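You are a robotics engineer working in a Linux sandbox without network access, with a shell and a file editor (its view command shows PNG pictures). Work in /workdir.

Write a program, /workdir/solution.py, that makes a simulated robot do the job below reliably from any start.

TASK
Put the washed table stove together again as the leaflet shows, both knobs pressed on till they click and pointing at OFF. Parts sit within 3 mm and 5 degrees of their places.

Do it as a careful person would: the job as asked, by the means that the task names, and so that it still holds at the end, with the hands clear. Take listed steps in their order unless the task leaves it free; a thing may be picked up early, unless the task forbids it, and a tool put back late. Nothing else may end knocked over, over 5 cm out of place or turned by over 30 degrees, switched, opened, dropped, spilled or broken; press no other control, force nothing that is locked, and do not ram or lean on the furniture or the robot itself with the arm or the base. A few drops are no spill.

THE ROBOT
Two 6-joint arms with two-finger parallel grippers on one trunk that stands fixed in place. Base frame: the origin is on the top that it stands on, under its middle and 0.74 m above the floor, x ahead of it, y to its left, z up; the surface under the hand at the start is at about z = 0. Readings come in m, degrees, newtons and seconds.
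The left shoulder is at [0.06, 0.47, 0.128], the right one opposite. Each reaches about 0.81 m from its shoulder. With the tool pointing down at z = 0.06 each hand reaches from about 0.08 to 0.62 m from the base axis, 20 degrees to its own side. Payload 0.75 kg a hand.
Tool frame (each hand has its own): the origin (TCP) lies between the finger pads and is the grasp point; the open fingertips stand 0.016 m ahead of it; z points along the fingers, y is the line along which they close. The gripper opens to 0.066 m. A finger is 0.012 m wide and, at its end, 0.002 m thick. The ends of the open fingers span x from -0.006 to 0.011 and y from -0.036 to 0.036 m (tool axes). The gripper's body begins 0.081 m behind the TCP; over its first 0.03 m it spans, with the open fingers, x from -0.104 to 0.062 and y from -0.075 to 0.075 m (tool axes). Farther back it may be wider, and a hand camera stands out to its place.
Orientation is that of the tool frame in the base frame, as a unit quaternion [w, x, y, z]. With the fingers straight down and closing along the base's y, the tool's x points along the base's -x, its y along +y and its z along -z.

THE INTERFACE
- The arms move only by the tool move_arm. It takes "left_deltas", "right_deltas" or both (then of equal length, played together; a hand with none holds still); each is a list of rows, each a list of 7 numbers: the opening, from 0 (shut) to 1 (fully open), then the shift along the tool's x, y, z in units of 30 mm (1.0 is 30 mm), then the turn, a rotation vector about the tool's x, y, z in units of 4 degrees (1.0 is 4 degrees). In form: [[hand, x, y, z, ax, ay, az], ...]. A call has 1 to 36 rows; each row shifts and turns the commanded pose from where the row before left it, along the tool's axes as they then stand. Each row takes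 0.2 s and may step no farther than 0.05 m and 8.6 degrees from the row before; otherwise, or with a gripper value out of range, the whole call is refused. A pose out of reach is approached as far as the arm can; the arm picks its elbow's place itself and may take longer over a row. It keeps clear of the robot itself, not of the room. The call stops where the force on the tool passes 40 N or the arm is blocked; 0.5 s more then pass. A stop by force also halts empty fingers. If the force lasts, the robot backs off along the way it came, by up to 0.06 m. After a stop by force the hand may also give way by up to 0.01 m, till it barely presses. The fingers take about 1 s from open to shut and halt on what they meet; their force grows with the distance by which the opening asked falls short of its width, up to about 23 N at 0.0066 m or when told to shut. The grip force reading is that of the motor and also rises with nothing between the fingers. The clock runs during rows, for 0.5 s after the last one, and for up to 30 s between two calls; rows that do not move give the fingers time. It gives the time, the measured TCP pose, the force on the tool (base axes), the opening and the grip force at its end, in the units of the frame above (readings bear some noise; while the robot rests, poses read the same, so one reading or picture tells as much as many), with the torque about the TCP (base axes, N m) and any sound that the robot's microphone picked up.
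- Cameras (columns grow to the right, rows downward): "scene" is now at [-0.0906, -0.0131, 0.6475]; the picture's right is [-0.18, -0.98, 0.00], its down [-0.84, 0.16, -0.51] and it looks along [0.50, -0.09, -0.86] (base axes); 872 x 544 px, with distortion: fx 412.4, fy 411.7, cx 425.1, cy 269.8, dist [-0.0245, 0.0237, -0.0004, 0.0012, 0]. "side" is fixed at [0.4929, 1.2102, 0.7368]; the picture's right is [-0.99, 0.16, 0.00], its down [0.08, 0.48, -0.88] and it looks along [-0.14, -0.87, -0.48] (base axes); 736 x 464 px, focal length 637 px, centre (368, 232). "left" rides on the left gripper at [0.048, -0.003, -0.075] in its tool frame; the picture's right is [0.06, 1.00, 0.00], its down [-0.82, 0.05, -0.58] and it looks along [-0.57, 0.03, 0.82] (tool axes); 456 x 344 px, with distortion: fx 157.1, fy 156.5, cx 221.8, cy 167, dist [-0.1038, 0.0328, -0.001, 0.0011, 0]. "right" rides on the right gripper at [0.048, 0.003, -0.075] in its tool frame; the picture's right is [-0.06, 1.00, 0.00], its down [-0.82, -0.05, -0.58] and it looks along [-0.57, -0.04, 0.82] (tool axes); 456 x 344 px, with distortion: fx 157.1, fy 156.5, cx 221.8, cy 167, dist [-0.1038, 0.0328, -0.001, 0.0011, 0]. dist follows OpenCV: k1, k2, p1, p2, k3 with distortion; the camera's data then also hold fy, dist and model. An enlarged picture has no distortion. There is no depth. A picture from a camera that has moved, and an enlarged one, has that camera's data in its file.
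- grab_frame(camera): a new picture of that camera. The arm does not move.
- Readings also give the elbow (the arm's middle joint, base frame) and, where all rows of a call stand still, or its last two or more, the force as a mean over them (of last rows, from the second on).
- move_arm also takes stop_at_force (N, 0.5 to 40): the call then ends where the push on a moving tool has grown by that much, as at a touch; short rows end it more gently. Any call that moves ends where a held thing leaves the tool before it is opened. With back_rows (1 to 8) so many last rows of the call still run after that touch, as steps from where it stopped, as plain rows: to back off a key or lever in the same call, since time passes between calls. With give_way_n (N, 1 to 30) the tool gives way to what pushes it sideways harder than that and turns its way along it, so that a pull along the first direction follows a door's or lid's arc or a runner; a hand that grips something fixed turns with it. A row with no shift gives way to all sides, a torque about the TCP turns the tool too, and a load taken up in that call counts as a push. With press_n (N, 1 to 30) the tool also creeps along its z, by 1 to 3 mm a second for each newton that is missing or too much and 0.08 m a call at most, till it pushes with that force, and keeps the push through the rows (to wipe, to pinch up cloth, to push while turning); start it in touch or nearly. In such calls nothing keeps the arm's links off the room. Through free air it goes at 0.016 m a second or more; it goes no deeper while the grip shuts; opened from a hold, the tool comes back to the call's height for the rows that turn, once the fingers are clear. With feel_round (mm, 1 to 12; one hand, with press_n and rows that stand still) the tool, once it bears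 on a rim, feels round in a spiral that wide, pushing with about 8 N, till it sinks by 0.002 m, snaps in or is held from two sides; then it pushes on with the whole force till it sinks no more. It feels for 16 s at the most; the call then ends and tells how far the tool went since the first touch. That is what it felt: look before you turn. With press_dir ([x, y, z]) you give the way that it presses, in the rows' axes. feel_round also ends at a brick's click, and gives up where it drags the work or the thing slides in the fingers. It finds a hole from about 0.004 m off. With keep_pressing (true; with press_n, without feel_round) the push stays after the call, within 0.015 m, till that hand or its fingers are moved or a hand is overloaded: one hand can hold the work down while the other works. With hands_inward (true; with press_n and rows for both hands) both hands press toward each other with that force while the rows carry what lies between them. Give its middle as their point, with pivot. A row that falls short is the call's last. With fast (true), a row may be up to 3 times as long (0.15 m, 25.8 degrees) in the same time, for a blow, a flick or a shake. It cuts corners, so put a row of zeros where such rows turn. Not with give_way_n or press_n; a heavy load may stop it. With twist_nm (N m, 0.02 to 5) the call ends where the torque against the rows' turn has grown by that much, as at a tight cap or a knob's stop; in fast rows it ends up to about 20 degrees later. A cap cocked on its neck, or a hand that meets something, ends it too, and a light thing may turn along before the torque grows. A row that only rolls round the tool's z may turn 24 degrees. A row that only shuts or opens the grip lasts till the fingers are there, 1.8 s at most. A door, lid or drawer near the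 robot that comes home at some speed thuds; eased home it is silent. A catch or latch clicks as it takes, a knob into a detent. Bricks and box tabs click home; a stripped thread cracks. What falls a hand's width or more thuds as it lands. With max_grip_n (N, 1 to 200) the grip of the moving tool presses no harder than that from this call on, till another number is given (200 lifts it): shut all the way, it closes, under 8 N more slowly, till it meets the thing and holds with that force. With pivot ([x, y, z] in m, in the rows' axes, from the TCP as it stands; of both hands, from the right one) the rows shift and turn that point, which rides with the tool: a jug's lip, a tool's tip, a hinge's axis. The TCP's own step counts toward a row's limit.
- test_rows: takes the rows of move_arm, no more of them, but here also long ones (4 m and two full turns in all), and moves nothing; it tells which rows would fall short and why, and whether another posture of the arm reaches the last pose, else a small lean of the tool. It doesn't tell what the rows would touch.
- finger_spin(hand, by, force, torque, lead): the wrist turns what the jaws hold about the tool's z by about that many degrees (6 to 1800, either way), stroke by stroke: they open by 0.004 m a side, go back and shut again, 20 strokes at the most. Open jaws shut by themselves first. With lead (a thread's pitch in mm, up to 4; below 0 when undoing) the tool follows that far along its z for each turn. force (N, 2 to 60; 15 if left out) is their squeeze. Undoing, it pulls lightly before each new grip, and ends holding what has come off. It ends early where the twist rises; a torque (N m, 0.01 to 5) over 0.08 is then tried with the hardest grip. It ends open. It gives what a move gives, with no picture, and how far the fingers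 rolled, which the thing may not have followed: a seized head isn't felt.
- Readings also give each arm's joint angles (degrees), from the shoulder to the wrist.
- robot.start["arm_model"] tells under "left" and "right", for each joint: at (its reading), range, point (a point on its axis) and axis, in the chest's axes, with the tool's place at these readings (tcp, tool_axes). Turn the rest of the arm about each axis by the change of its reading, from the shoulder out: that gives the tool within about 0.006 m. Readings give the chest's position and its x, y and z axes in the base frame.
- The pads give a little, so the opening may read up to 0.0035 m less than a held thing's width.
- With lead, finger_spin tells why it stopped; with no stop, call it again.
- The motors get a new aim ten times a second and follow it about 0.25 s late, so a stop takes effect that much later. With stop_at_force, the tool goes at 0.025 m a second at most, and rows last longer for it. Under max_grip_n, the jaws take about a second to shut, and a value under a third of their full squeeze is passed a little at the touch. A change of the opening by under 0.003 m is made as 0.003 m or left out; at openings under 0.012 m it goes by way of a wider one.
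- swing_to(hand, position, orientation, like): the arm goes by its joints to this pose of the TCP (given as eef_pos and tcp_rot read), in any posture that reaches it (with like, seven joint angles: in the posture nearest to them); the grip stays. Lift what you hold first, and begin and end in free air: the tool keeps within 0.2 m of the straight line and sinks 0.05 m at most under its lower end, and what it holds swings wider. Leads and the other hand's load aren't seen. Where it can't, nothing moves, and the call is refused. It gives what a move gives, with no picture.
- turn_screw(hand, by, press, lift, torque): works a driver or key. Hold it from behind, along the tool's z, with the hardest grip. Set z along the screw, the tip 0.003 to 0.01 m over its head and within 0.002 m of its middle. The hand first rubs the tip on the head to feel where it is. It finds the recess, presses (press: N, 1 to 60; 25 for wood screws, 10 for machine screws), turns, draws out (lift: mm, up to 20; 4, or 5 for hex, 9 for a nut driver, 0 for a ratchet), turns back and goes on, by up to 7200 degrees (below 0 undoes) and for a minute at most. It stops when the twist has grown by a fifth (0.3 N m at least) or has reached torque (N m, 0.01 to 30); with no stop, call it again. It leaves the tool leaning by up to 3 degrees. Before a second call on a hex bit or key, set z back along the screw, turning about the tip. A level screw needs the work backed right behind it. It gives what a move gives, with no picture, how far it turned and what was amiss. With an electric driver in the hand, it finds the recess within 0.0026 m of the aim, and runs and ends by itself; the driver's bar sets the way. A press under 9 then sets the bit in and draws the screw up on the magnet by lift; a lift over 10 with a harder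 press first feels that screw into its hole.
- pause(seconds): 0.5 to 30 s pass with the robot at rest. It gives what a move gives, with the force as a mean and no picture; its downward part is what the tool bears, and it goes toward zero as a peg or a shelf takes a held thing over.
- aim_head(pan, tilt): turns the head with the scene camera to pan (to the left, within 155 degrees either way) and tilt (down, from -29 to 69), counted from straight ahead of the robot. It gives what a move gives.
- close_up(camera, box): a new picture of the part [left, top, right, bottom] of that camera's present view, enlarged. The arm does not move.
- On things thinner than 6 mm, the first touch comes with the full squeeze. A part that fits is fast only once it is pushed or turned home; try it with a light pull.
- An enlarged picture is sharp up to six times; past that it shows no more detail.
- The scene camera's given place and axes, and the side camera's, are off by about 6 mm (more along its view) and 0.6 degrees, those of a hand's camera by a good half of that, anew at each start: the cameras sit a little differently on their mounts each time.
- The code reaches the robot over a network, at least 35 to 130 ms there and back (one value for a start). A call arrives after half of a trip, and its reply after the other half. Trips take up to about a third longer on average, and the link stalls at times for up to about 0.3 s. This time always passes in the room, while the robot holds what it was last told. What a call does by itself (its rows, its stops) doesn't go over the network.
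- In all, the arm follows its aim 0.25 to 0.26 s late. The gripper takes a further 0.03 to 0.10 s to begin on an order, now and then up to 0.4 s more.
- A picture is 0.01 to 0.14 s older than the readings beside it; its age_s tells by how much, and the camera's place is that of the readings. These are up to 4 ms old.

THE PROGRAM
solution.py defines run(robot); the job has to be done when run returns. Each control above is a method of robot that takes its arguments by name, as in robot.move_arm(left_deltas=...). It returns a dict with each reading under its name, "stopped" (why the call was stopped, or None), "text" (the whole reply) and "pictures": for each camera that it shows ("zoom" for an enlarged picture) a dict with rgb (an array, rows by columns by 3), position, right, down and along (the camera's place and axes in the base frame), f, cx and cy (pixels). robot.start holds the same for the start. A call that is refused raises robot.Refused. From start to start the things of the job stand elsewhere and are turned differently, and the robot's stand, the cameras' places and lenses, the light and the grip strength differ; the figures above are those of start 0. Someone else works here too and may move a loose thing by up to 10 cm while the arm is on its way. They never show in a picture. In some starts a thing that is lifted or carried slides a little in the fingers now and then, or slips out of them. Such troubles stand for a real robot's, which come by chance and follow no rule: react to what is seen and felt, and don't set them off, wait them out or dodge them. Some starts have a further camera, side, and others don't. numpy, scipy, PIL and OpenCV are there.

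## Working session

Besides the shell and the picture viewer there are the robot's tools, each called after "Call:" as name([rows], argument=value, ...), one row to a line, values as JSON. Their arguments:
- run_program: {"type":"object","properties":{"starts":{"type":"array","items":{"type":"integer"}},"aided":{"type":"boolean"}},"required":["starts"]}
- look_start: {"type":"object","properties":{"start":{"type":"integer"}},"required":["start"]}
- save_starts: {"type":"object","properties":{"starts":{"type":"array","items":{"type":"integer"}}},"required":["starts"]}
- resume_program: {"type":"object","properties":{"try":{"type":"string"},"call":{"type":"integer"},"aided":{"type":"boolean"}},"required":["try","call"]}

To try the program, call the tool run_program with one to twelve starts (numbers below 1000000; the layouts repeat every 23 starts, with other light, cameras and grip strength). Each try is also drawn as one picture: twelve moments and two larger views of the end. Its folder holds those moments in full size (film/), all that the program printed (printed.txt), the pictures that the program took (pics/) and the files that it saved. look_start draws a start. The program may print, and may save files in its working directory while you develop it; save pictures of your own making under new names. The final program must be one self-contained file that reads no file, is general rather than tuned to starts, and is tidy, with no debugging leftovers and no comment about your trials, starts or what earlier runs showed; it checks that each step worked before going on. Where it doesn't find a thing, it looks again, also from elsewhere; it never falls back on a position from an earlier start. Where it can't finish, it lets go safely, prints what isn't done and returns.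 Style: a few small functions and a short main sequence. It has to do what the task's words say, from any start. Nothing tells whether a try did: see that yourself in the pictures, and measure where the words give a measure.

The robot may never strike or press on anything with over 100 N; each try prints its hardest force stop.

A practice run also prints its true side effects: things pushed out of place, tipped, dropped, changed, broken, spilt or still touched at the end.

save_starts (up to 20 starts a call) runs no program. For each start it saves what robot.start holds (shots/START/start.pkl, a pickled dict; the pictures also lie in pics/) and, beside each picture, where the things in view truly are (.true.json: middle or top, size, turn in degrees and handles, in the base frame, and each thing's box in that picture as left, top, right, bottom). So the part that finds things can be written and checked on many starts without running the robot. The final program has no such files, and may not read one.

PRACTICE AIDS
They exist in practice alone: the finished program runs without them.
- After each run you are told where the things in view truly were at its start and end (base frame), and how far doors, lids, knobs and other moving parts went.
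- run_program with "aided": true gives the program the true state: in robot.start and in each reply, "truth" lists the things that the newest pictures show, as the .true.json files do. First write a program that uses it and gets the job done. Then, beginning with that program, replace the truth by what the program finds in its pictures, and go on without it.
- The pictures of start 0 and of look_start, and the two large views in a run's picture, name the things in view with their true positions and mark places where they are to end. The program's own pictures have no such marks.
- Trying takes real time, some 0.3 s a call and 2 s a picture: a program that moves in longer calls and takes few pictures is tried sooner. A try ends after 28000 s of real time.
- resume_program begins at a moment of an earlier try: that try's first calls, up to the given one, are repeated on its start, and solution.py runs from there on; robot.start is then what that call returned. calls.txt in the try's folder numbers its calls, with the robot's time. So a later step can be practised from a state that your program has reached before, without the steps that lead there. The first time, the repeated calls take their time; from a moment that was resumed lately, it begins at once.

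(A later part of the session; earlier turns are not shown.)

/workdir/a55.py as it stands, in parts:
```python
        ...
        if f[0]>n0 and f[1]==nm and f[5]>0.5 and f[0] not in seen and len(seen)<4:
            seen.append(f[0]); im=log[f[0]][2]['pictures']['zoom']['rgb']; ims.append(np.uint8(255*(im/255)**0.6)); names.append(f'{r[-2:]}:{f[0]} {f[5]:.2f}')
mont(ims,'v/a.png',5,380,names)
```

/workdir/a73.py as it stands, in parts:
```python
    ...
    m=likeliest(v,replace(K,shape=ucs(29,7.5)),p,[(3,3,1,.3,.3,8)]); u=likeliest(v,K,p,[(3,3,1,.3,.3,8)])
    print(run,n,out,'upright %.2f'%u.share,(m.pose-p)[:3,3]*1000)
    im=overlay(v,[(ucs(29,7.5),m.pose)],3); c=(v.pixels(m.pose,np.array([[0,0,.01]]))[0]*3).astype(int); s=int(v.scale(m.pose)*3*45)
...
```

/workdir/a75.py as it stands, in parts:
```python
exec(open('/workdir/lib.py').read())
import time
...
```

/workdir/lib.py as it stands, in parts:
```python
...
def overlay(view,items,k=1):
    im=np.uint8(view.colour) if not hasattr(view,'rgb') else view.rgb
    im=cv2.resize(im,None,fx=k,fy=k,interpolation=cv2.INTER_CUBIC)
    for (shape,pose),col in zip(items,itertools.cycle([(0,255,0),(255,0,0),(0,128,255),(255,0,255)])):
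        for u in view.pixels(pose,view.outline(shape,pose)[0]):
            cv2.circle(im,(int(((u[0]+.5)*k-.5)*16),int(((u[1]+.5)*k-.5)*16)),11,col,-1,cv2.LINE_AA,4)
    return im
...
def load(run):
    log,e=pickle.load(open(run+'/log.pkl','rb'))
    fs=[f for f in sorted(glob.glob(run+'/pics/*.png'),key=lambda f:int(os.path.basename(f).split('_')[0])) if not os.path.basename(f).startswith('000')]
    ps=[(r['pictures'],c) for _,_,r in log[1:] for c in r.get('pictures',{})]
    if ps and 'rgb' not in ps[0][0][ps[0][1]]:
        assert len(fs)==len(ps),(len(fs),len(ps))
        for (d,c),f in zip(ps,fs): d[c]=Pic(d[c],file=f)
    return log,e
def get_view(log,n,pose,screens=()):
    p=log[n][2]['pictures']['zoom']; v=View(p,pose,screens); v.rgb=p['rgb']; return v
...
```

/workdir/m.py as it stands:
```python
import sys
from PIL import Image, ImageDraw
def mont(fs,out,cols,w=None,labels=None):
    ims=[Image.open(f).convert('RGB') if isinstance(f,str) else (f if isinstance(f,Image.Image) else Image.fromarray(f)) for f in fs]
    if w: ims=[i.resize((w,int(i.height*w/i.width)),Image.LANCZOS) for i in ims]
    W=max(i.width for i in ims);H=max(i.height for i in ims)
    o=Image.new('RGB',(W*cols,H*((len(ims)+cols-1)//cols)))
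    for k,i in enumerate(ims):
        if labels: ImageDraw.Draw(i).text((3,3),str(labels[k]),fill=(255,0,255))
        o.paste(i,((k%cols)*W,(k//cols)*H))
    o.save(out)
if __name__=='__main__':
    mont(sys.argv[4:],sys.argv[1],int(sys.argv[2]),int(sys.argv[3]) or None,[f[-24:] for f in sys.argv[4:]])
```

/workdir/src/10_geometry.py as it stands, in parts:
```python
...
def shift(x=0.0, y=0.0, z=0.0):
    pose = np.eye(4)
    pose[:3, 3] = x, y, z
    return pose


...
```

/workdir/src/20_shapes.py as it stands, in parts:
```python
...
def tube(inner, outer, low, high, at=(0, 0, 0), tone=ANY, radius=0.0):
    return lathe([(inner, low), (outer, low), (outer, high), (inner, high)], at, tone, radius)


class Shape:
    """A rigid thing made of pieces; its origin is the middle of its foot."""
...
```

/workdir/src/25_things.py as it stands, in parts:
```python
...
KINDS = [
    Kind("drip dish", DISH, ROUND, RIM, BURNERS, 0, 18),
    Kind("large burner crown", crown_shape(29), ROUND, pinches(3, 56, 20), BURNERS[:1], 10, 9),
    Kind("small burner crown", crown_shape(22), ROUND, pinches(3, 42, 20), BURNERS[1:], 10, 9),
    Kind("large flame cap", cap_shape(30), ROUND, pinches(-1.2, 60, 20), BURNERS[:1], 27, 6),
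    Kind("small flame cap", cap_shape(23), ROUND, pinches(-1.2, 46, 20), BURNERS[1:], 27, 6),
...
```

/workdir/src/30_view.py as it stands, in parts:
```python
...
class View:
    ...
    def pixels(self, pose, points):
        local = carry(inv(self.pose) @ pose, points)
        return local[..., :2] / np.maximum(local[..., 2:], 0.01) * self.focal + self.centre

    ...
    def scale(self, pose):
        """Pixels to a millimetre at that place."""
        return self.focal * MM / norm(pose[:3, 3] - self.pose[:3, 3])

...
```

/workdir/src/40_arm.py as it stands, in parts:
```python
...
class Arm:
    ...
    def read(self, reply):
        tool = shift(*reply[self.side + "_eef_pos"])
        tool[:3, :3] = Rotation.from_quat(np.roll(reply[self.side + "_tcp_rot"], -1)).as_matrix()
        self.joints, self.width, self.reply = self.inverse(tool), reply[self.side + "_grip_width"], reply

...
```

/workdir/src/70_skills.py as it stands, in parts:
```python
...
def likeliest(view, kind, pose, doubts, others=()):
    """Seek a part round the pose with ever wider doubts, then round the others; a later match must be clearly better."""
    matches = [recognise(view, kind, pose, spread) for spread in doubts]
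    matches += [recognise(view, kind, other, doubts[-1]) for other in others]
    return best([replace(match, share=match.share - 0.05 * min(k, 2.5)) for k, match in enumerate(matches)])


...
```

Call:
run_program(starts=[104,105,106,107,108,109,110,111], aided=true)

```text
start 104: the program ran to its end; ended at 2056 s after 1279 calls; force stops 0; side effects: none; picture: runs/024_start104/film.png
truly, at the start (base frame, m): table stove middle [0.297, -0.045, 0.04], turned 175.0 degrees; drip dish middle [0.253, 0.238, 0.007], turned -104.0 degrees; large burner crown middle [0.204, 0.421, 0.011], turned 136.0 degrees; large flame cap middle [0.548, 0.379, 0.005], turned 62.0 degrees; pan stand middle [0.446, 0.221, 0.025], turned 98.0 degrees; knob bezel middle [0.491, 0.463, 0.004], turned -180.0 degrees; drip dish middle [0.225, -0.347, 0.007], turned -87.0 degrees; small burner crown middle [0.299, -0.47, 0.011], turned 3.0 degrees; small flame cap middle [0.108, -0.319, 0.005], turned 30.0 degrees; pan stand middle [0.435, -0.379, 0.025], turned -79.0 degrees; knob bezel middle [0.611, -0.29, 0.004], turned -28.0 degrees; stove knob middle [0.327, 0.378, 0.014], turned -89.0 degrees; stove knob middle [0.419, -0.501, 0.014], turned 127.0 degrees; lamp lens middle [0.469, 0.555, 0.038], turned -90.0 degrees; thumb nut middle [0.299, 0.515, 0.009], turned -90.0 degrees; thumb nut middle [0.239, 0.515, 0.009], turned -90.0 degrees
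truly, at the end (base frame, m): table stove middle [0.297, -0.045, 0.04], turned 175.0 degrees; drip dish middle [0.388, -0.083, 0.067], turned -23.0 degrees; large burner crown middle [0.388, -0.083, 0.081], turned -91.0 degrees; large flame cap middle [0.387, -0.082, 0.092], turned 171.0 degrees; pan stand middle [0.203, -0.066, 0.085], turned -95.0 degrees; knob bezel middle [0.491, 0.463, 0.004], turned -180.0 degrees; drip dish middle [0.203, -0.065, 0.067], turned -25.0 degrees; small burner crown middle [0.202, -0.065, 0.081], turned -106.0 degrees; small flame cap middle [0.201, -0.065, 0.092], turned 10.0 degrees; pan stand middle [0.387, -0.082, 0.085], turned -5.0 degrees; knob bezel middle [0.611, -0.29, 0.004], turned -28.0 degrees; stove knob middle [0.327, 0.378, 0.014], turned -89.0 degrees; stove knob middle [0.419, -0.501, 0.014], turned 127.0 degrees; thumb nut middle [0.299, 0.515, 0.009], turned -90.0 degrees; thumb nut middle [0.239, 0.515, 0.009], turned -90.0 degrees; lamp lens middle [0.469, 0.555, 0.038], turned -90.0 degrees

start 105: the program ran to its end; ended at 1496 s after 932 calls; force stops 0; side effects: none; picture: runs/024_start105/film.png
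truly, at the start (base frame, m): table stove middle [0.34, -0.045, 0.04], turned -88.0 degrees; drip dish middle [0.263, 0.233, 0.007], turned 92.0 degrees; large burner crown middle [0.306, 0.415, 0.011], turned 149.0 degrees; large flame cap middle [0.491, 0.431, 0.005], turned 31.0 degrees; pan stand middle [0.419, 0.239, 0.025], turned -90.0 degrees; knob bezel middle [0.082, 0.301, 0.004], turned 15.0 degrees; drip dish middle [0.176, -0.326, 0.007], turned 83.0 degrees; small burner crown middle [0.326, -0.374, 0.011], turned 178.0 degrees; small flame cap middle [0.214, -0.516, 0.005], turned 171.0 degrees; pan stand middle [0.44, -0.342, 0.025], turned -96.0 degrees; knob bezel middle [0.424, -0.593, 0.004], turned -145.0 degrees; stove knob middle [0.579, 0.313, 0.014], turned 173.0 degrees; stove knob middle [0.576, -0.323, 0.014], turned -20.0 degrees; leaflet middle [0.61, 0.008, 0.133], turned -91.0 degrees
truly, at the end (base frame, m): table stove middle [0.34, -0.045, 0.04], turned -88.0 degrees; drip dish middle [0.367, 0.049, 0.067], turned 139.0 degrees; large burner crown middle [0.366, 0.049, 0.081], turned 46.0 degrees; large flame cap middle [0.367, 0.048, 0.092], turned 58.0 degrees; pan stand middle [0.367, 0.049, 0.085], turned -178.0 degrees; knob bezel middle [0.082, 0.301, 0.004], turned 15.0 degrees; drip dish middle [0.373, -0.136, 0.067], turned 100.0 degrees; small burner crown middle [0.372, -0.136, 0.081], turned -172.0 degrees; small flame cap middle [0.372, -0.137, 0.092], turned -112.0 degrees; pan stand middle [0.373, -0.137, 0.085], turned -88.0 degrees; knob bezel middle [0.424, -0.593, 0.004], turned -145.0 degrees; stove knob middle [0.579, 0.313, 0.014], turned 173.0 degrees; stove knob middle [0.576, -0.323, 0.014], turned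 -20.0 degrees; thumb nut middle [0.299, 0.515, 0.009], turned -90.0 degrees; thumb nut middle [0.239, 0.515, 0.009], turned -90.0 degrees; lamp lens middle [0.469, 0.555, 0.038], turned -90.0 degrees

start 106: the program ran to its end; ended at 2041 s after 1299 calls; force stops 0; side effects: none; picture: runs/024_start106/film.png
truly, at the start (base frame, m): table stove middle [0.286, -0.171, 0.04], turned 171.0 degrees; drip dish middle [0.248, 0.126, 0.007], turned -125.0 degrees; large burner crown middle [0.353, 0.265, 0.011], turned -96.0 degrees; large flame cap middle [0.484, 0.284, 0.005], turned -99.0 degrees; pan stand middle [0.458, 0.144, 0.025], turned -91.0 degrees; knob bezel middle [0.224, 0.281, 0.004], turned -160.0 degrees; drip dish middle [0.18, -0.614, 0.007], turned -53.0 degrees; small burner crown middle [0.245, -0.446, 0.011], turned -148.0 degrees; small flame cap middle [0.574, -0.487, 0.005], turned -150.0 degrees; pan stand middle [0.375, -0.537, 0.025], turned 102.0 degrees; knob bezel middle [0.413, -0.662, 0.004], turned 86.0 degrees; stove knob middle [0.659, 0.099, 0.014], turned -129.0 degrees; stove knob middle [0.5, -0.71, 0.014], turned -53.0 degrees; lamp lens middle [0.469, 0.405, 0.038], turned -90.0 degrees; carbon cartridge middle [0.484, 0.545, 0.02], turned -90.0 degrees; fan guard middle [0.304, 0.51, 0.011], turned -90.0 degrees
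truly, at the end (base frame, m): table stove middle [0.286, -0.171, 0.04], turned 171.0 degrees; drip dish middle [0.189, -0.185, 0.067], turned -24.0 degrees; large burner crown middle [0.372, -0.214, 0.081], turned 126.0 degrees; large flame cap middle [0.372, -0.214, 0.092], turned 154.0 degrees; pan stand middle [0.19, -0.185, 0.085], turned 171.0 degrees; knob bezel middle [0.224, 0.281, 0.004], turned -160.0 degrees; drip dish middle [0.373, -0.214, 0.067], turned 25.0 degrees; small burner crown middle [0.19, -0.184, 0.081], turned -12.0 degrees; small flame cap middle [0.19, -0.184, 0.092], turned 158.0 degrees; pan stand middle [0.374, -0.214, 0.085], turned 171.0 degrees; knob bezel middle [0.413, -0.662, 0.004], turned 86.0 degrees; stove knob middle [0.659, 0.099, 0.014], turned -129.0 degrees; stove knob middle [0.5, -0.71, 0.014], turned -53.0 degrees; thumb nut middle [0.299, 0.365, 0.009], turned -90.0 degrees; lamp lens middle [0.469, 0.405, 0.038], turned -90.0 degrees; thumb nut middle [0.239, 0.365, 0.009], turned -90.0 degrees

start 107: the program ran to its end; ended at 1880 s after 1140 calls; force stops 0; side effects: none; picture: runs/024_start107/film.png
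truly, at the start (base frame, m): table stove middle [0.302, -0.054, 0.04], turned -90.0 degrees; drip dish middle [0.033, 0.175, 0.007], turned 43.0 degrees; large burner crown middle [0.235, 0.404, 0.011], turned 85.0 degrees; large flame cap middle [0.459, 0.443, 0.005], turned 72.0 degrees; pan stand middle [0.4, 0.232, 0.025], turned -87.0 degrees; knob bezel middle [0.245, 0.192, 0.004], turned -106.0 degrees; drip dish middle [0.179, -0.339, 0.007], turned -120.0 degrees; small burner crown middle [0.254, -0.528, 0.011], turned -162.0 degrees; small flame cap middle [0.379, -0.557, 0.005], turned 142.0 degrees; pan stand middle [0.376, -0.356, 0.025], turned -93.0 degrees; knob bezel middle [0.495, -0.515, 0.004], turned 13.0 degrees; stove knob middle [0.478, 0.349, 0.014], turned -49.0 degrees; stove knob middle [0.624, -0.309, 0.014], turned -48.0 degrees; leaflet middle [0.607, -0.037, 0.133], turned -91.0 degrees
truly, at the end (base frame, m): table stove middle [0.302, -0.054, 0.04], turned -90.0 degrees; drip dish middle [0.332, 0.039, 0.067], turned 137.0 degrees; large burner crown middle [0.331, 0.039, 0.081], turned -77.0 degrees; large flame cap middle [0.33, 0.039, 0.092], turned 54.0 degrees; pan stand middle [0.332, 0.039, 0.085], turned 180.0 degrees; knob bezel middle [0.245, 0.192, 0.004], turned -106.0 degrees; drip dish middle [0.331, -0.146, 0.067], turned -27.0 degrees; small burner crown middle [0.331, -0.147, 0.081], turned -114.0 degrees; small flame cap middle [0.332, -0.147, 0.092], turned -157.0 degrees; pan stand middle [0.331, -0.147, 0.085], turned 0.0 degrees; knob bezel middle [0.495, -0.515, 0.004], turned 13.0 degrees; stove knob middle [0.478, 0.349, 0.014], turned -49.0 degrees; stove knob middle [0.624, -0.309, 0.014],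 turned -48.0 degrees; lamp lens middle [0.419, 0.555, 0.038], turned -90.0 degrees; thumb nut middle [0.249, 0.515, 0.009], turned -90.0 degrees; thumb nut middle [0.189, 0.515, 0.009], turned -90.0 degrees

start 108: the program ran to its end; ended at 2120 s after 1362 calls; force stops 0; side effects: none; picture: runs/024_start108/film.png
truly, at the start (base frame, m): table stove middle [0.362, -0.1, 0.04], turned -90.0 degrees; drip dish middle [0.27, 0.192, 0.007], turned -176.0 degrees; large burner crown middle [0.09, 0.306, 0.011], turned 37.0 degrees; large flame cap middle [0.347, 0.337, 0.005], turned 130.0 degrees; pan stand middle [0.43, 0.197, 0.025], turned -88.0 degrees; knob bezel middle [0.629, 0.338, 0.004], turned -167.0 degrees; drip dish middle [0.252, -0.372, 0.007], turned -85.0 degrees; small burner crown middle [0.144, -0.338, 0.011], turned 89.0 degrees; small flame cap middle [0.18, -0.592, 0.005], turned 135.0 degrees; pan stand middle [0.432, -0.408, 0.025], turned -76.0 degrees; knob bezel middle [0.612, -0.41, 0.004], turned 61.0 degrees; stove knob middle [0.476, 0.334, 0.014], turned -76.0 degrees; stove knob middle [0.62, -0.532, 0.014], turned -75.0 degrees; leaflet middle [0.642, -0.05, 0.133], turned -90.0 degrees
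truly, at the end (base frame, m): table stove middle [0.362, -0.1, 0.04], turned -90.0 degrees; drip dish middle [0.392, -0.008, 0.067], turned 113.0 degrees; large burner crown middle [0.391, -0.008, 0.081], turned -115.0 degrees; large flame cap middle [0.438, 0.205, 0.029], turned -149.0 degrees; pan stand middle [0.431, 0.196, 0.025], turned -89.0 degrees; knob bezel middle [0.629, 0.338, 0.004], turned -167.0 degrees; drip dish middle [0.39, -0.194, 0.067], turned -65.0 degrees; small burner crown middle [0.118, -0.225, 0.011], turned 123.0 degrees; small flame cap middle [0.18, -0.592, 0.005], turned 135.0 degrees; pan stand middle [0.432, -0.408, 0.025], turned -76.0 degrees; knob bezel middle [0.612, -0.41, 0.004], turned 61.0 degrees; stove knob middle [0.476, 0.334, 0.014], turned -76.0 degrees; stove knob middle [0.62, -0.532, 0.014], turned -75.0 degrees; thumb nut middle [0.299, 0.465, 0.009], turned -90.0 degrees; thumb nut middle [0.239, 0.465, 0.009], turned -90.0 degrees; lamp lens middle [0.469, 0.505, 0.038], turned -90.0 degrees

start 109: the program ran to its end; ended at 1944 s after 1165 calls; force stops 0; side effects: none; picture: runs/024_start109/film.png
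truly, at the start (base frame, m): table stove middle [0.301, -0.047, 0.04], turned -90.0 degrees; drip dish middle [0.237, 0.252, 0.007], turned -89.0 degrees; large burner crown middle [0.393, 0.402, 0.011], turned 11.0 degrees; large flame cap middle [0.192, 0.384, 0.005], turned 117.0 degrees; pan stand middle [0.386, 0.267, 0.025], turned -93.0 degrees; knob bezel middle [0.102, 0.205, 0.004], turned 153.0 degrees; drip dish middle [0.227, -0.326, 0.007], turned -92.0 degrees; small burner crown middle [0.121, -0.315, 0.011], turned -76.0 degrees; small flame cap middle [0.517, -0.488, 0.005], turned -171.0 degrees; pan stand middle [0.392, -0.373, 0.025], turned -89.0 degrees; knob bezel middle [0.324, -0.52, 0.004], turned 151.0 degrees; stove knob middle [0.498, 0.398, 0.014], turned -164.0 degrees; stove knob middle [0.532, -0.332, 0.014], turned -152.0 degrees; leaflet middle [0.587, -0.048, 0.133], turned -87.0 degrees
truly, at the end (base frame, m): table stove middle [0.301, -0.047, 0.04], turned -90.0 degrees; drip dish middle [0.33, 0.045, 0.067], turned -56.0 degrees; large burner crown middle [0.329, 0.046, 0.081], turned 111.0 degrees; large flame cap middle [0.329, 0.046, 0.092], turned -17.0 degrees; pan stand middle [0.328, 0.046, 0.085], turned -90.0 degrees; knob bezel middle [0.102, 0.205, 0.004], turned 153.0 degrees; drip dish middle [0.33, -0.14, 0.067], turned -64.0 degrees; small burner crown middle [0.331, -0.14, 0.081], turned -40.0 degrees; small flame cap middle [0.331, -0.14, 0.092], turned -111.0 degrees; pan stand middle [0.33, -0.139, 0.085], turned 0.0 degrees; knob bezel middle [0.324, -0.52, 0.004], turned 151.0 degrees; stove knob middle [0.498, 0.398, 0.014], turned -164.0 degrees; stove knob middle [0.532, -0.332, 0.014], turned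 -152.0 degrees; lamp lens middle [0.419, 0.555, 0.038], turned -90.0 degrees; thumb nut middle [0.249, 0.515, 0.009], turned -90.0 degrees; fan guard middle [0.254, 0.66, 0.011], turned -90.0 degrees

start 110: the program ran to its end; ended at 2230 s after 1400 calls; force stops 0; side effects: none; picture: runs/024_start110/film.png
truly, at the start (base frame, m): table stove middle [0.384, -0.091, 0.04], turned -88.0 degrees; drip dish middle [0.166, 0.221, 0.007], turned -85.0 degrees; large burner crown middle [0.348, 0.403, 0.011], turned -86.0 degrees; large flame cap middle [0.31, 0.196, 0.005], turned 174.0 degrees; pan stand middle [0.461, 0.189, 0.025], turned 0.0 degrees; knob bezel middle [0.584, 0.357, 0.004], turned -128.0 degrees; drip dish middle [0.118, -0.269, 0.007], turned 133.0 degrees; small burner crown middle [0.386, -0.538, 0.011], turned -61.0 degrees; small flame cap middle [0.633, -0.55, 0.005], turned -124.0 degrees; pan stand middle [0.437, -0.413, 0.025], turned -89.0 degrees; knob bezel middle [0.289, -0.463, 0.004], turned 168.0 degrees; stove knob middle [0.475, 0.321, 0.014], turned 47.0 degrees; stove knob middle [0.632, -0.468, 0.014], turned -133.0 degrees; lamp lens middle [0.469, 0.505, 0.038], turned -90.0 degrees; thumb nut middle [0.299, 0.465, 0.009], turned -90.0 degrees; thumb nut middle [0.239, 0.465, 0.009], turned -90.0 degrees
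truly, at the end (base frame, m): table stove middle [0.384, -0.091, 0.04], turned -88.0 degrees; drip dish middle [0.41, 0.004, 0.067], turned 36.0 degrees; large burner crown middle [0.242, 0.324, 0.028], turned 107.0 degrees; large flame cap middle [0.453, 0.189, 0.054], turned -171.0 degrees; pan stand middle [0.461, 0.189, 0.025], turned 0.0 degrees; knob bezel middle [0.584, 0.357, 0.004], turned -128.0 degrees; drip dish middle [0.417, -0.184, 0.067], turned -133.0 degrees; small burner crown middle [0.227, -0.228, 0.011], turned -159.0 degrees; small flame cap middle [0.633, -0.55, 0.005], turned -124.0 degrees; pan stand middle [0.437, -0.413, 0.025], turned -89.0 degrees; knob bezel middle [0.289, -0.463, 0.004], turned 168.0 degrees; stove knob middle [0.475, 0.321, 0.014], turned 47.0 degrees; stove knob middle [0.632, -0.468, 0.014], turned -133.0 degrees; thumb nut middle [0.299, 0.465, 0.009], turned -90.0 degrees; thumb nut middle [0.239, 0.465, 0.009], turned -90.0 degrees; lamp lens middle [0.469, 0.505, 0.038], turned -90.0 degrees

start 111: the program ran to its end; ended at 1829 s after 1116 calls; force stops 0; side effects: none; picture: runs/024_start111/film.png
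truly, at the start (base frame, m): table stove middle [0.28, 0.047, 0.04], turned 7.0 degrees; drip dish middle [0.257, 0.307, 0.007], turned -66.0 degrees; large burner crown middle [0.313, 0.449, 0.011], turned -51.0 degrees; large flame cap middle [0.448, 0.514, 0.005], turned -107.0 degrees; pan stand middle [0.434, 0.3, 0.025], turned -90.0 degrees; knob bezel middle [0.584, 0.373, 0.004], turned -159.0 degrees; drip dish middle [0.297, -0.226, 0.007], turned 139.0 degrees; small burner crown middle [0.361, -0.366, 0.011], turned -167.0 degrees; small flame cap middle [0.125, -0.344, 0.005], turned 147.0 degrees; pan stand middle [0.522, -0.317, 0.025], turned -4.0 degrees; knob bezel middle [0.209, -0.385, 0.004], turned 57.0 degrees; stove knob middle [0.404, 0.412, 0.014], turned 46.0 degrees; stove knob middle [0.537, -0.449, 0.014], turned -178.0 degrees; leaflet middle [0.645, 0.082, 0.133], turned -94.0 degrees
truly, at the end (base frame, m): table stove middle [0.28, 0.047, 0.04], turned 7.0 degrees; drip dish middle [0.184, 0.063, 0.067], turned -109.0 degrees; large burner crown middle [0.183, 0.064, 0.081], turned -30.0 degrees; large flame cap middle [0.422, 0.33, 0.03], turned -94.0 degrees; pan stand middle [0.435, 0.301, 0.025], turned -90.0 degrees; knob bezel middle [0.584, 0.373, 0.004], turned -159.0 degrees; drip dish middle [0.369, 0.089, 0.067], turned 42.0 degrees; small burner crown middle [0.367, 0.088, 0.081], turned 70.0 degrees; small flame cap middle [0.125, -0.344, 0.005], turned 147.0 degrees; pan stand middle [0.522, -0.317, 0.025], turned -4.0 degrees; knob bezel middle [0.209, -0.385, 0.004], turned 57.0 degrees; stove knob middle [0.404, 0.412, 0.014], turned 46.0 degrees; stove knob middle [0.537, -0.449, 0.014], turned -178.0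 degrees; thumb nut middle [0.299, 0.565, 0.009], turned -90.0 degrees; thumb nut middle [0.239, 0.565, 0.009], turned -90.0 degrees; lamp lens middle [0.469, 0.605, 0.038], turned -90.0 degrees
```

```bash
cd /workdir; for s in 104 105 106 107 108 109 110 111; do echo "#### $s"; grep -E 'DROP|Looking|GAVE UP|DONE|TIPPED|NOW|skip|Error|==== (pan|large f|small f|large b|small b)|missing \[.[a-z]' runs/024_start$s/printed.txt | grep -v 'test drop' | sed -e 's/cost [0-9.]* grasp//; s/cpu.*//; s/burner //; s/flame //g; s/corner.*//' | cut -c1-130; done
```

```text
#### 104
Looking again: the right arm was held up (stopped in row 11 (right hand): the held thing left the tool; the commanded pose is now 
[302] ==== large crown^ left  7 seat 0 from [ 203.0  422.0    0.0] 
[328] TIPPED [0.044, 72] large crown [ 200.0  321.0] [([0.195, 0.29, 0.011], 180)]
[336] ==== small crown^ right  7 seat 0 from [ 299.0 -469.0    0.0] 
[362] TIPPED [0.044, 72] small crown [ 240.0 -241.0] [([0.264, -0.248, 0.011], 180)]
[450] SURVEY missing ['small crown'] 
[450] NOW [('large crown', True)]
[450] ==== large crown^ left  7 seat 0 from [195.0 291.0  -1.0] 
[476] TIPPED [0.062, 85] large crown [ 200.0  321.0] [([0.189, 0.3, 0.011], 0)]
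Looking again: the large crown had to be tipped over.
[568] SURVEY missing ['small crown'] 
[568] ==== large crown left  6 seat 0 from [ 189.0  301.0    1.0] 
[679] SURVEY missing ['small crown'] 
[712] ==== small crown^ right  7 seat 0 from [ 264.0 -244.0    2.0] 
[738] TIPPED [0.062, 85] small crown [ 219.0 -318.0] [([0.236, -0.336, 0.011], 0)]
Looking again: the small crown had to be tipped over.
[824] ==== small crown right  5 seat 0 from [ 236.0 -335.0    0.0] 
[853] ==== large cap left  2 seat 0 from [ 548.0  380.0    0.0] 
[879] DROP large cap [ 384.0  250.0   86.0] -> [([0.386, 0.23, 0.005], 180)]
[959] ==== pan stand left  0 seat None from [418.0 271.0  -1.0] 
Looking again: the pan stand was in the way.
[1061] ==== large cap^ left  7 seat 0 from [386.0 231.0  -0.0] 
[1087] TIPPED [0.044, 72] large cap [ 279.0  200.0] [([0.293, 0.21, 0.005], 0)]
Looking again: the large cap had to be tipped over.
[1167] ==== large cap left  6 seat 0 from [ 292.0  211.0    1.0] 
[1195] ==== small cap right  6 seat 0 from [ 108.0 -317.0    1.0] 
[1223] ==== pan stand right  3 seat 0 from [ 436.0 -379.0   -1.0] 
[1251] ==== pan stand left  3 seat 1 from [ 119.0  239.0    0.0] 
[1279] DONE
#### 105
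[190] ==== large crown^ left  7 seat 0 from [ 305.0  413.0    0.0] 
[216] TIPPED [0.044, 72] large crown [ 181.0  281.0] [([0.212, 0.285, 0.011], 180)]
[224] ==== small crown^ right  7 seat 0 from [ 324.0 -375.0    0.0] 
[229] test skip the small crown is not where it was
[320] NOW [('large crown', True), ('small burner crown', False)]
[320] ==== large crown^ left  7 seat 0 from [212.0 284.0  -1.0] 
[346] TIPPED [0.062, 85] large crown [ 179.0  280.0] [([0.193, 0.285, 0.011], 0)]
Looking again: the large crown had to be tipped over.
[440] ==== large crown left  0 seat 0 from [ 192.0  284.0    0.0] 
[469] ==== small crown right  1 seat 0 from [ 329.0 -283.0    0.0] 
[498] ==== large cap left  0 seat 0 from [ 489.0  429.0    0.0] 
[524] DROP large cap [ 430.0  281.0   83.0] -> [([0.452, 0.268, 0.005], 180)]
[608] ==== pan stand left  3 seat None from [421.0 238.0  -1.0] 
Looking again: the pan stand was in the way.
[712] ==== large cap^ left  7 seat 0 from [451.0 267.0  -0.0] 
[738] TIPPED [0.044, 72] large cap [ 281.0  219.0] [([0.3, 0.224, 0.005], 0)]
Looking again: the large cap had to be tipped over.
[820] ==== large cap left  1 seat 0 from [ 300.0  223.0    0.0] 
[848] ==== small cap right  5 seat 0 from [ 213.0 -516.0    0.0] 
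[876] ==== pan stand right  0 seat 1 from [ 440.0 -343.0   -0.0] 
[904] ==== pan stand left  3 seat 0 from [481.0 421.0  -1.0] 
[932] DONE
#### 106
[192] ==== large crown^ left  7 seat 0 from [ 351.0  265.0    0.0] 
[219] TIPPED [0.044, 72] large crown [ 180.0  199.0] [([0.202, 0.193, 0.011], 180)]
[227] ==== small crown^ right  7 seat 0 from [ 245.0 -445.0    0.0] 
[253] TIPPED [0.044, 72] small crown [ 220.0 -360.0] [([0.248, -0.372, 0.011], 180)]
[345] NOW [('large crown', True), ('small burner crown', True)]
[345] ==== large crown^ left  7 seat 0 from [201.0 194.0  -1.0] 
[371] TIPPED [0.062, 85] large crown [ 180.0  201.0] [([0.203, 0.206, 0.011], 0)]
Looking again: the large crown had to be tipped over.
[467] SURVEY missing ['small crown', 'knob bezel'] 
[467] ==== large crown right  6 seat 0 from [ 202.0  206.0    1.0] 
[582] ==== small crown^ right  7 seat 0 from [ 247.0 -371.0    1.0] 
[608] TIPPED [0.062, 85] small crown [ 240.0 -540.0] [([0.251, -0.527, 0.011], 0)]
Looking again: the small crown had to be tipped over.
[696] ==== small crown right  5 seat 0 from [ 250.0 -526.0    1.0] 
[725] ==== large cap left  0 seat None from [ 483.0  284.0    0.0] 
[747] ==== large cap right  1 seat 0 from [ 180.0  120.0    0.0] 
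[759] test skip the large cap cannot be put there as it is held
[775] ==== small cap right  0 seat 0 from [ 573.0 -486.0    0.0] 
[801] DROP small cap [ 367.0 -508.0   86.0] -> [([0.396, -0.531, 0.005], 180)]
[879] ==== small cap^ right  7 seat 0 from [ 370.0 -505.0   34.0] 
Looking again: the small cap is not where it was.
[961] SURVEY missing ['small cap'] 
[1013] ==== pan stand right  3 seat None from [ 375.0 -537.0   -1.0] 
Looking again: the pan stand was in the way.
[1111] ==== small cap^ right  7 seat 0 from [ 395.0 -529.0    1.0] 
[1137] TIPPED [0.044, 72] small cap [ 279.0 -420.0] [([0.291, -0.425, 0.005], 0)]
Looking again: the small cap had to be tipped over.
[1215] ==== small cap right  5 seat 0 from [ 291.0 -424.0    1.0] 
[1243] ==== pan stand right  3 seat 0 from [ 566.0 -517.0   -1.0] 
[1271] ==== pan stand left  5 seat 1 from [458.0 145.0  -1.0] 
[1299] DONE
#### 107
[190] ==== large crown^ left  7 seat 0 from [ 234.0  403.0    0.0] 
[216] TIPPED [0.044, 72] large crown [ 300.0  480.0] [([0.326, 0.454, 0.011], 180)]
[224] ==== small crown^ right  7 seat 0 from [ 253.0 -528.0    0.0] 
[251] TIPPED [0.044, 72] small crown [ 221.0 -579.0] [([0.24, -0.562, 0.011], 180)]
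[339] NOW [('large crown', True), ('small burner crown', True)]
[339] ==== large crown^ left  7 seat 0 from [326.0 454.0  -1.0] 
[365] TIPPED [0.062, 85] large crown [ 200.0  321.0] [([0.195, 0.308, 0.011], 0)]
Looking again: the large crown had to be tipped over.
[457] SURVEY missing ['small crown'] 
[457] ==== large crown left  5 seat 0 from [ 194.0  307.0    1.0] 
[568] SURVEY missing ['small crown'] 
[599] ==== small crown^ right  7 seat 0 from [ 238.0 -560.0    2.0] 
[625] TIPPED [0.062, 85] small crown [ 119.0 -239.0] [([0.112, -0.235, 0.011], 0)]
Looking again: the small crown had to be tipped over.
[711] ==== small crown right  5 seat 0 from [ 111.0 -235.0    1.0] 
[740] ==== large cap left  0 seat 0 from [ 458.0  442.0    0.0] 
[766] DROP large cap [ 445.0  232.0   85.0] -> [([0.429, 0.211, 0.005], 0)]
[846] ==== pan stand left  3 seat None from [400.0 231.0  -1.0] 
Looking again: the pan stand was in the way.
[948] ==== large cap left  1 seat 0 from [ 427.0  210.0    0.0] 
[976] ==== small cap right  5 seat 0 from [ 378.0 -557.0    0.0] 
Looking again: the small cap is not where it was.
[1056] ==== small cap right  0 seat 0 from [ 423.0 -522.0    0.0] 
[1084] ==== pan stand right  0 seat 1 from [ 376.0 -357.0   -1.0] 
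[1112] ==== pan stand left  3 seat 0 from [300.0 362.0  -0.0] 
[1140] DONE
#### 108
[194] ==== large crown^ left  7 seat 0 from [  91.0  305.0    1.0] 
[221] TIPPED [0.044, 72] large crown [ 160.0  241.0] [([0.181, 0.227, 0.011], 180)]
[229] ==== small crown^ right  7 seat 0 from [ 144.0 -337.0    0.0] 
[255] TIPPED [0.044, 72] small crown [ 140.0 -241.0] [([0.118, -0.225, 0.011], 180)]
[347] SURVEY missing ['small crown'] 
[347] NOW [('large crown', True)]
[347] ==== large crown^ left  7 seat 0 from [183.0 228.0  -1.0] 
[373] TIPPED [0.062, 85] large crown [ 221.0  281.0] [([0.211, 0.258, 0.011], 0)]
Looking again: the large crown had to be tipped over.
[467] SURVEY missing ['small crown'] 
[467] ==== large crown left  1 seat 0 from [ 211.0  258.0    0.0] 
[582] SURVEY missing ['small crown'] 
Looking again: the right arm has no free way.
[686] SURVEY missing ['small crown'] 
Looking again: the right arm has no free way.
[789] SURVEY missing ['small crown'] 
Looking again: the right arm has no free way.
[893] SURVEY missing ['small crown'] 
Looking again: the right arm has no free way.
[920] GAVE UP GIVE UP
[928] ==== large cap left  1 seat 0 from [ 348.0  337.0    0.0] 
[954] DROP large cap [ 454.0  241.0   82.0] -> [([0.438, 0.205, 0.029], 102)]
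[1042] SURVEY missing ['small crown'] 
[1042] ==== large cap^ left  7 seat 0 from [ 431.0  237.0   36.0] 
Looking again: the large cap is not where it was.
[1134] SURVEY missing ['small crown', 'large cap'] 
Looking again: the right arm has no free way.
[1238] SURVEY missing ['small crown', 'large cap'] 
Looking again: the right arm has no free way.
[1339] SURVEY missing ['small crown', 'large cap'] 
Looking again: the right arm has no free way.
    if DROPS['fails']>4: raise RuntimeError('GIVE UP')
RuntimeError: GIVE UP
#### 109
[192] ==== large crown^ left  7 seat 0 from [ 392.0  402.0    0.0] 
[220] TIPPED [0.044, 72] large crown [ 122.0  300.0] [([0.145, 0.286, 0.011], 180)]
[228] ==== small crown^ right  7 seat 0 from [ 121.0 -314.0    1.0] 
[254] TIPPED [0.044, 72] small crown [ 120.0 -280.0] [([0.099, -0.262, 0.011], 180)]
[344] SURVEY missing ['small crown'] 
[344] NOW [('large crown', True)]
[344] ==== large crown^ left  7 seat 0 from [146.0 287.0  -1.0] 
[370] TIPPED [0.062, 85] large crown [ 119.0  298.0] [([0.094, 0.286, 0.011], 0)]
Looking again: the large crown had to be tipped over.
[464] SURVEY missing ['small crown'] 
[464] ==== large crown left  5 seat 0 from [  94.0  286.0    1.0] 
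[575] SURVEY missing ['small crown'] 
[594] ==== small crown^ right  7 seat 0 from [  95.0 -260.0    2.0] 
[620] TIPPED [0.062, 85] small crown [ 120.0 -182.0] [([0.099, -0.178, 0.011], 0)]
Looking again: the small crown had to be tipped over.
[708] ==== small crown right  0 seat 0 from [ 100.0 -177.0    1.0] 
[737] ==== large cap left  6 seat 0 from [ 192.0  384.0    1.0] 
[763] DROP large cap [ 414.0  271.0   83.0] -> [([0.393, 0.247, 0.03], 94)]
[843] ==== pan stand left  3 seat None from [386.0 266.0  -0.0] 
Looking again: the pan stand was in the way.
[945] ==== large cap^ left  7 seat 0 from [379.0 207.0  -0.0] 
[973] TIPPED [0.044, 72] large cap [ 121.0  280.0] [([0.136, 0.274, 0.005], 0)]
Looking again: the large cap had to be tipped over.
[1053] ==== large cap left  5 seat 0 from [ 136.0  274.0    1.0] 
[1081] ==== small cap right  0 seat 0 from [ 517.0 -487.0    0.0] 
[1109] ==== pan stand right  0 seat 1 from [ 393.0 -372.0   -1.0] 
[1137] ==== pan stand left  3 seat 0 from [322.0 394.0  -0.0] 
[1165] DONE
#### 110
[190] ==== large crown^ left  7 seat 0 from [ 346.0  402.0    0.0] 
[216] TIPPED [0.044, 72] large crown [ 261.0  321.0] [([0.288, 0.333, 0.011], 180)]
[224] ==== small crown^ right  7 seat 0 from [ 385.0 -537.0    0.0] 
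[250] TIPPED [0.044, 72] small crown [ 118.0 -240.0] [([0.102, -0.222, 0.011], 180)]
[338] SURVEY missing ['small crown'] 
[338] NOW [('large crown', True)]
[338] ==== large crown^ left  7 seat 0 from [288.0 333.0  -2.0] 
[364] TIPPED [0.044, 72] large crown [ 260.0  320.0] [([0.201, 0.308, 0.011], 180)]
Looking again: the large crown had to be tipped over.
[456] SURVEY missing ['small crown'] 
[456] ==== large crown^ left  7 seat 0 from [201.0 308.0  -1.0] 
[482] TIPPED [0.044, 72] large crown [ 260.0  321.0] [([0.202, 0.302, 0.011], 180)]
Looking again: the large crown had to be tipped over.
[574] SURVEY missing ['small crown'] 
[574] ==== large crown^ left  7 seat 0 from [202.0 302.0  -1.0] 
[600] TIPPED [0.044, 72] large crown [ 259.0  321.0] [([0.199, 0.308, 0.011], 180)]
Looking again: the large crown had to be tipped over.
[692] SURVEY missing ['small crown'] 
[692] ==== large crown^ left  7 seat 0 from [199.0 308.0  -1.0] 
[718] TIPPED [0.044, 72] large crown [ 258.0  321.0] [([0.242, 0.324, 0.028], 90)]
Looking again: the large crown had to be tipped over.
[726] GAVE UP GIVE UP
[826] SURVEY missing ['large crown', 'small burner crown'] 
[853] ==== small crown^ right  7 seat 0 from [ 104.0 -222.0    2.0] 
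Looking again: the small crown is not where it was.
[951] SURVEY missing ['large crown', 'small burner crown'] 
[979] ==== small crown^ right  7 seat 0 from [ 128.0 -272.0    3.0] 
[1005] TIPPED [0.044, 72] small crown [ 180.0 -199.0] [([0.227, -0.228, 0.011], 180)]
Looking again: the small crown had to be tipped over.
[1097] SURVEY missing ['large crown', 'small burner crown'] 
Looking again: no small crown is in sight and within reach.
[1241] SURVEY missing ['large crown', 'small burner crown'] 
Looking again: no small crown is in sight and within reach.
[1300] GAVE UP GIVE UP
[1308] ==== large cap left  1 seat 0 from [ 309.0  195.0    0.0] 
[1334] DROP large cap [ 452.0  189.0   84.0] -> [([0.453, 0.189, 0.054], 0)]
    if len(s.log)>1400: raise RuntimeError('dev cap on calls')
RuntimeError: dev cap on calls
#### 111
[192] ==== large crown^ left  7 seat 0 from [ 314.0  447.0    0.0] 
[218] TIPPED [0.044, 72] large crown [ 222.0  381.0] [([0.247, 0.393, 0.011], 180)]
[226] ==== small crown^ right  7 seat 0 from [ 361.0 -366.0    0.0] 
[252] TIPPED [0.044, 72] small crown [ 219.0 -239.0] [([0.244, -0.244, 0.011], 180)]
[342] SURVEY missing ['small crown'] 
[342] NOW [('large crown', True)]
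[342] ==== large crown^ left  7 seat 0 from [248.0 392.0  -1.0] 
[368] TIPPED [0.062, 85] large crown [ 221.0  380.0] [([0.247, 0.402, 0.011], 0)]
Looking again: the large crown had to be tipped over.
[462] SURVEY missing ['small crown'] 
[462] ==== large crown left  5 seat 0 from [ 247.0  400.0    1.0] 
[575] SURVEY missing ['small crown'] 
[601] ==== small crown^ right  7 seat 0 from [ 244.0 -246.0    2.0] 
[627] TIPPED [0.062, 85] small crown [ 339.0 -460.0] [([0.346, -0.447, 0.011], 0)]
Looking again: the small crown had to be tipped over.
[715] ==== small crown right  6 seat 0 from [ 345.0 -448.0    0.0] 
[744] ==== large cap left  0 seat 0 from [ 448.0  512.0    0.0] 
[770] DROP large cap [ 407.0  292.0   84.0] -> [([0.422, 0.33, 0.03], 96)]
[852] ==== large cap left  6 seat 0 from [ 421.0  335.0   19.0] 
Looking again: the large cap is not where it was.
[936] ==== large cap left  6 seat 0 from [ 428.0  335.0   18.0] 
Looking again: the large cap is not where it was.
[1020] ==== large cap left  3 seat 0 from [ 429.0  335.0   18.0] 
Looking again: the large cap is not where it was.
[1104] ==== large cap left  7 seat 0 from [ 428.0  334.0   19.0] 
Looking again: the large cap is not where it was.
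    if DROPS['fails']>4: raise RuntimeError('GIVE UP')
RuntimeError: GIVE UP
```

```bash
cd /workdir; cat > a76.py <<'EOF'
exec(open('/workdir/lib.py').read())
def ucs(r,ri=7,ro=3): return Shape(tube(0, r - 9.2, 0, 4.6), tube(0, r, 4.6, 13.5), tube(r - ri, r - ro, 13.5, 21.3))
K=KINDS[2]; ims=[]
for s in (104,106,107,108,109,110,111):
    log,e=load(f'runs/024_start{s}'); done=0
    for f in e['fits']:
        if f[1]==K.name+'^' and f[0]>260:
            T=[t for t in log[f[0]][2]['truth'] if t['name']==K.name and t['tilt']>170 and norm(t['centre'][:2]-f[3][:2,3])<.012]
            if T and f[0]!=done and (not done or log[f[0]][1]['camera']!='scene' and len(ims)<9):
                done=f[0]; v=get_view(log,f[0],f[2]); p=shift(*T[0]['centre'][:2]); sp=[(3,3,1,.3,.3,8)]
                out=[f'{likeliest(v,replace(K,shape=ucs(22,ri,ro)),p,sp).share:.2f}' for ri,ro in ((7,3),(6.5,3),(6,3),(5.5,3),(6,2),(6.5,2),(6,2.5),(5,2))]
                print(s,f[0],log[f[0]][1]['camera'],f'{f[5]:.2f}',out,'upright %.2f'%likeliest(v,K,p,sp).share)
                m=likeliest(v,replace(K,shape=ucs(22,6)),p,sp)
                im=overlay(v,[(ucs(22,6),m.pose)],3); c=(v.pixels(m.pose,np.array([[0,0,.01]]))[0]*3).astype(int); k=int(v.scale(m.pose)*3*35)
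                if len(ims)<3: ims.append(im[max(c[1]-k,0):c[1]+k,max(c[0]-k,0):c[0]+k])
                if log[f[0]][1]['camera']!='scene': break
mont(ims,'v/a.png',3,500,list('abcde'))
EOF
python3 a76.py
```

```text
104 426 scene 0.43 ['0.43', '0.56', '0.53', '0.41', '0.81', '0.86', '0.65', '0.61'] upright 0.38
104 710 right 0.60 ['0.59', '0.73', '0.65', '0.51', '0.74', '0.72', '0.76', '0.52'] upright 0.33
106 323 scene 0.51 ['0.52', '0.61', '0.61', '0.53', '0.85', '0.81', '0.78', '0.61'] upright 0.43
106 585 right 0.55 ['0.53', '0.64', '0.53', '0.41', '0.69', '0.67', '0.77', '0.51'] upright 0.37
107 313 scene 0.54 ['0.53', '0.72', '0.61', '0.48', '0.75', '0.82', '0.78', '0.55'] upright 0.42
107 598 right 0.52 ['0.53', '0.66', '0.64', '0.39', '0.81', '0.81', '0.67', '0.53'] upright 0.43
108 321 scene 0.43 ['0.44', '0.50', '0.56', '0.43', '0.78', '0.73', '0.76', '0.55'] upright 0.36
109 318 scene 0.42 ['0.42', '0.55', '0.60', '0.45', '0.84', '0.83', '0.75', '0.64'] upright 0.31
109 592 right 0.58 ['0.60', '0.76', '0.68', '0.57', '0.89', '0.87', '0.83', '0.67'] upright 0.34
110 312 scene 0.43 ['0.42', '0.54', '0.56', '0.42', '0.79', '0.79', '0.73', '0.57'] upright 0.34
110 852 right 0.69 ['0.66', '0.81', '0.74', '0.56', '0.85', '0.86', '0.82', '0.61'] upright 0.38
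111 316 scene 0.41 ['0.43', '0.61', '0.54', '0.47', '0.85', '0.87', '0.68', '0.63'] upright 0.37
111 600 right 0.51 ['0.52', '0.57', '0.50', '0.44', '0.68', '0.65', '0.69', '0.54'] upright 0.40
```

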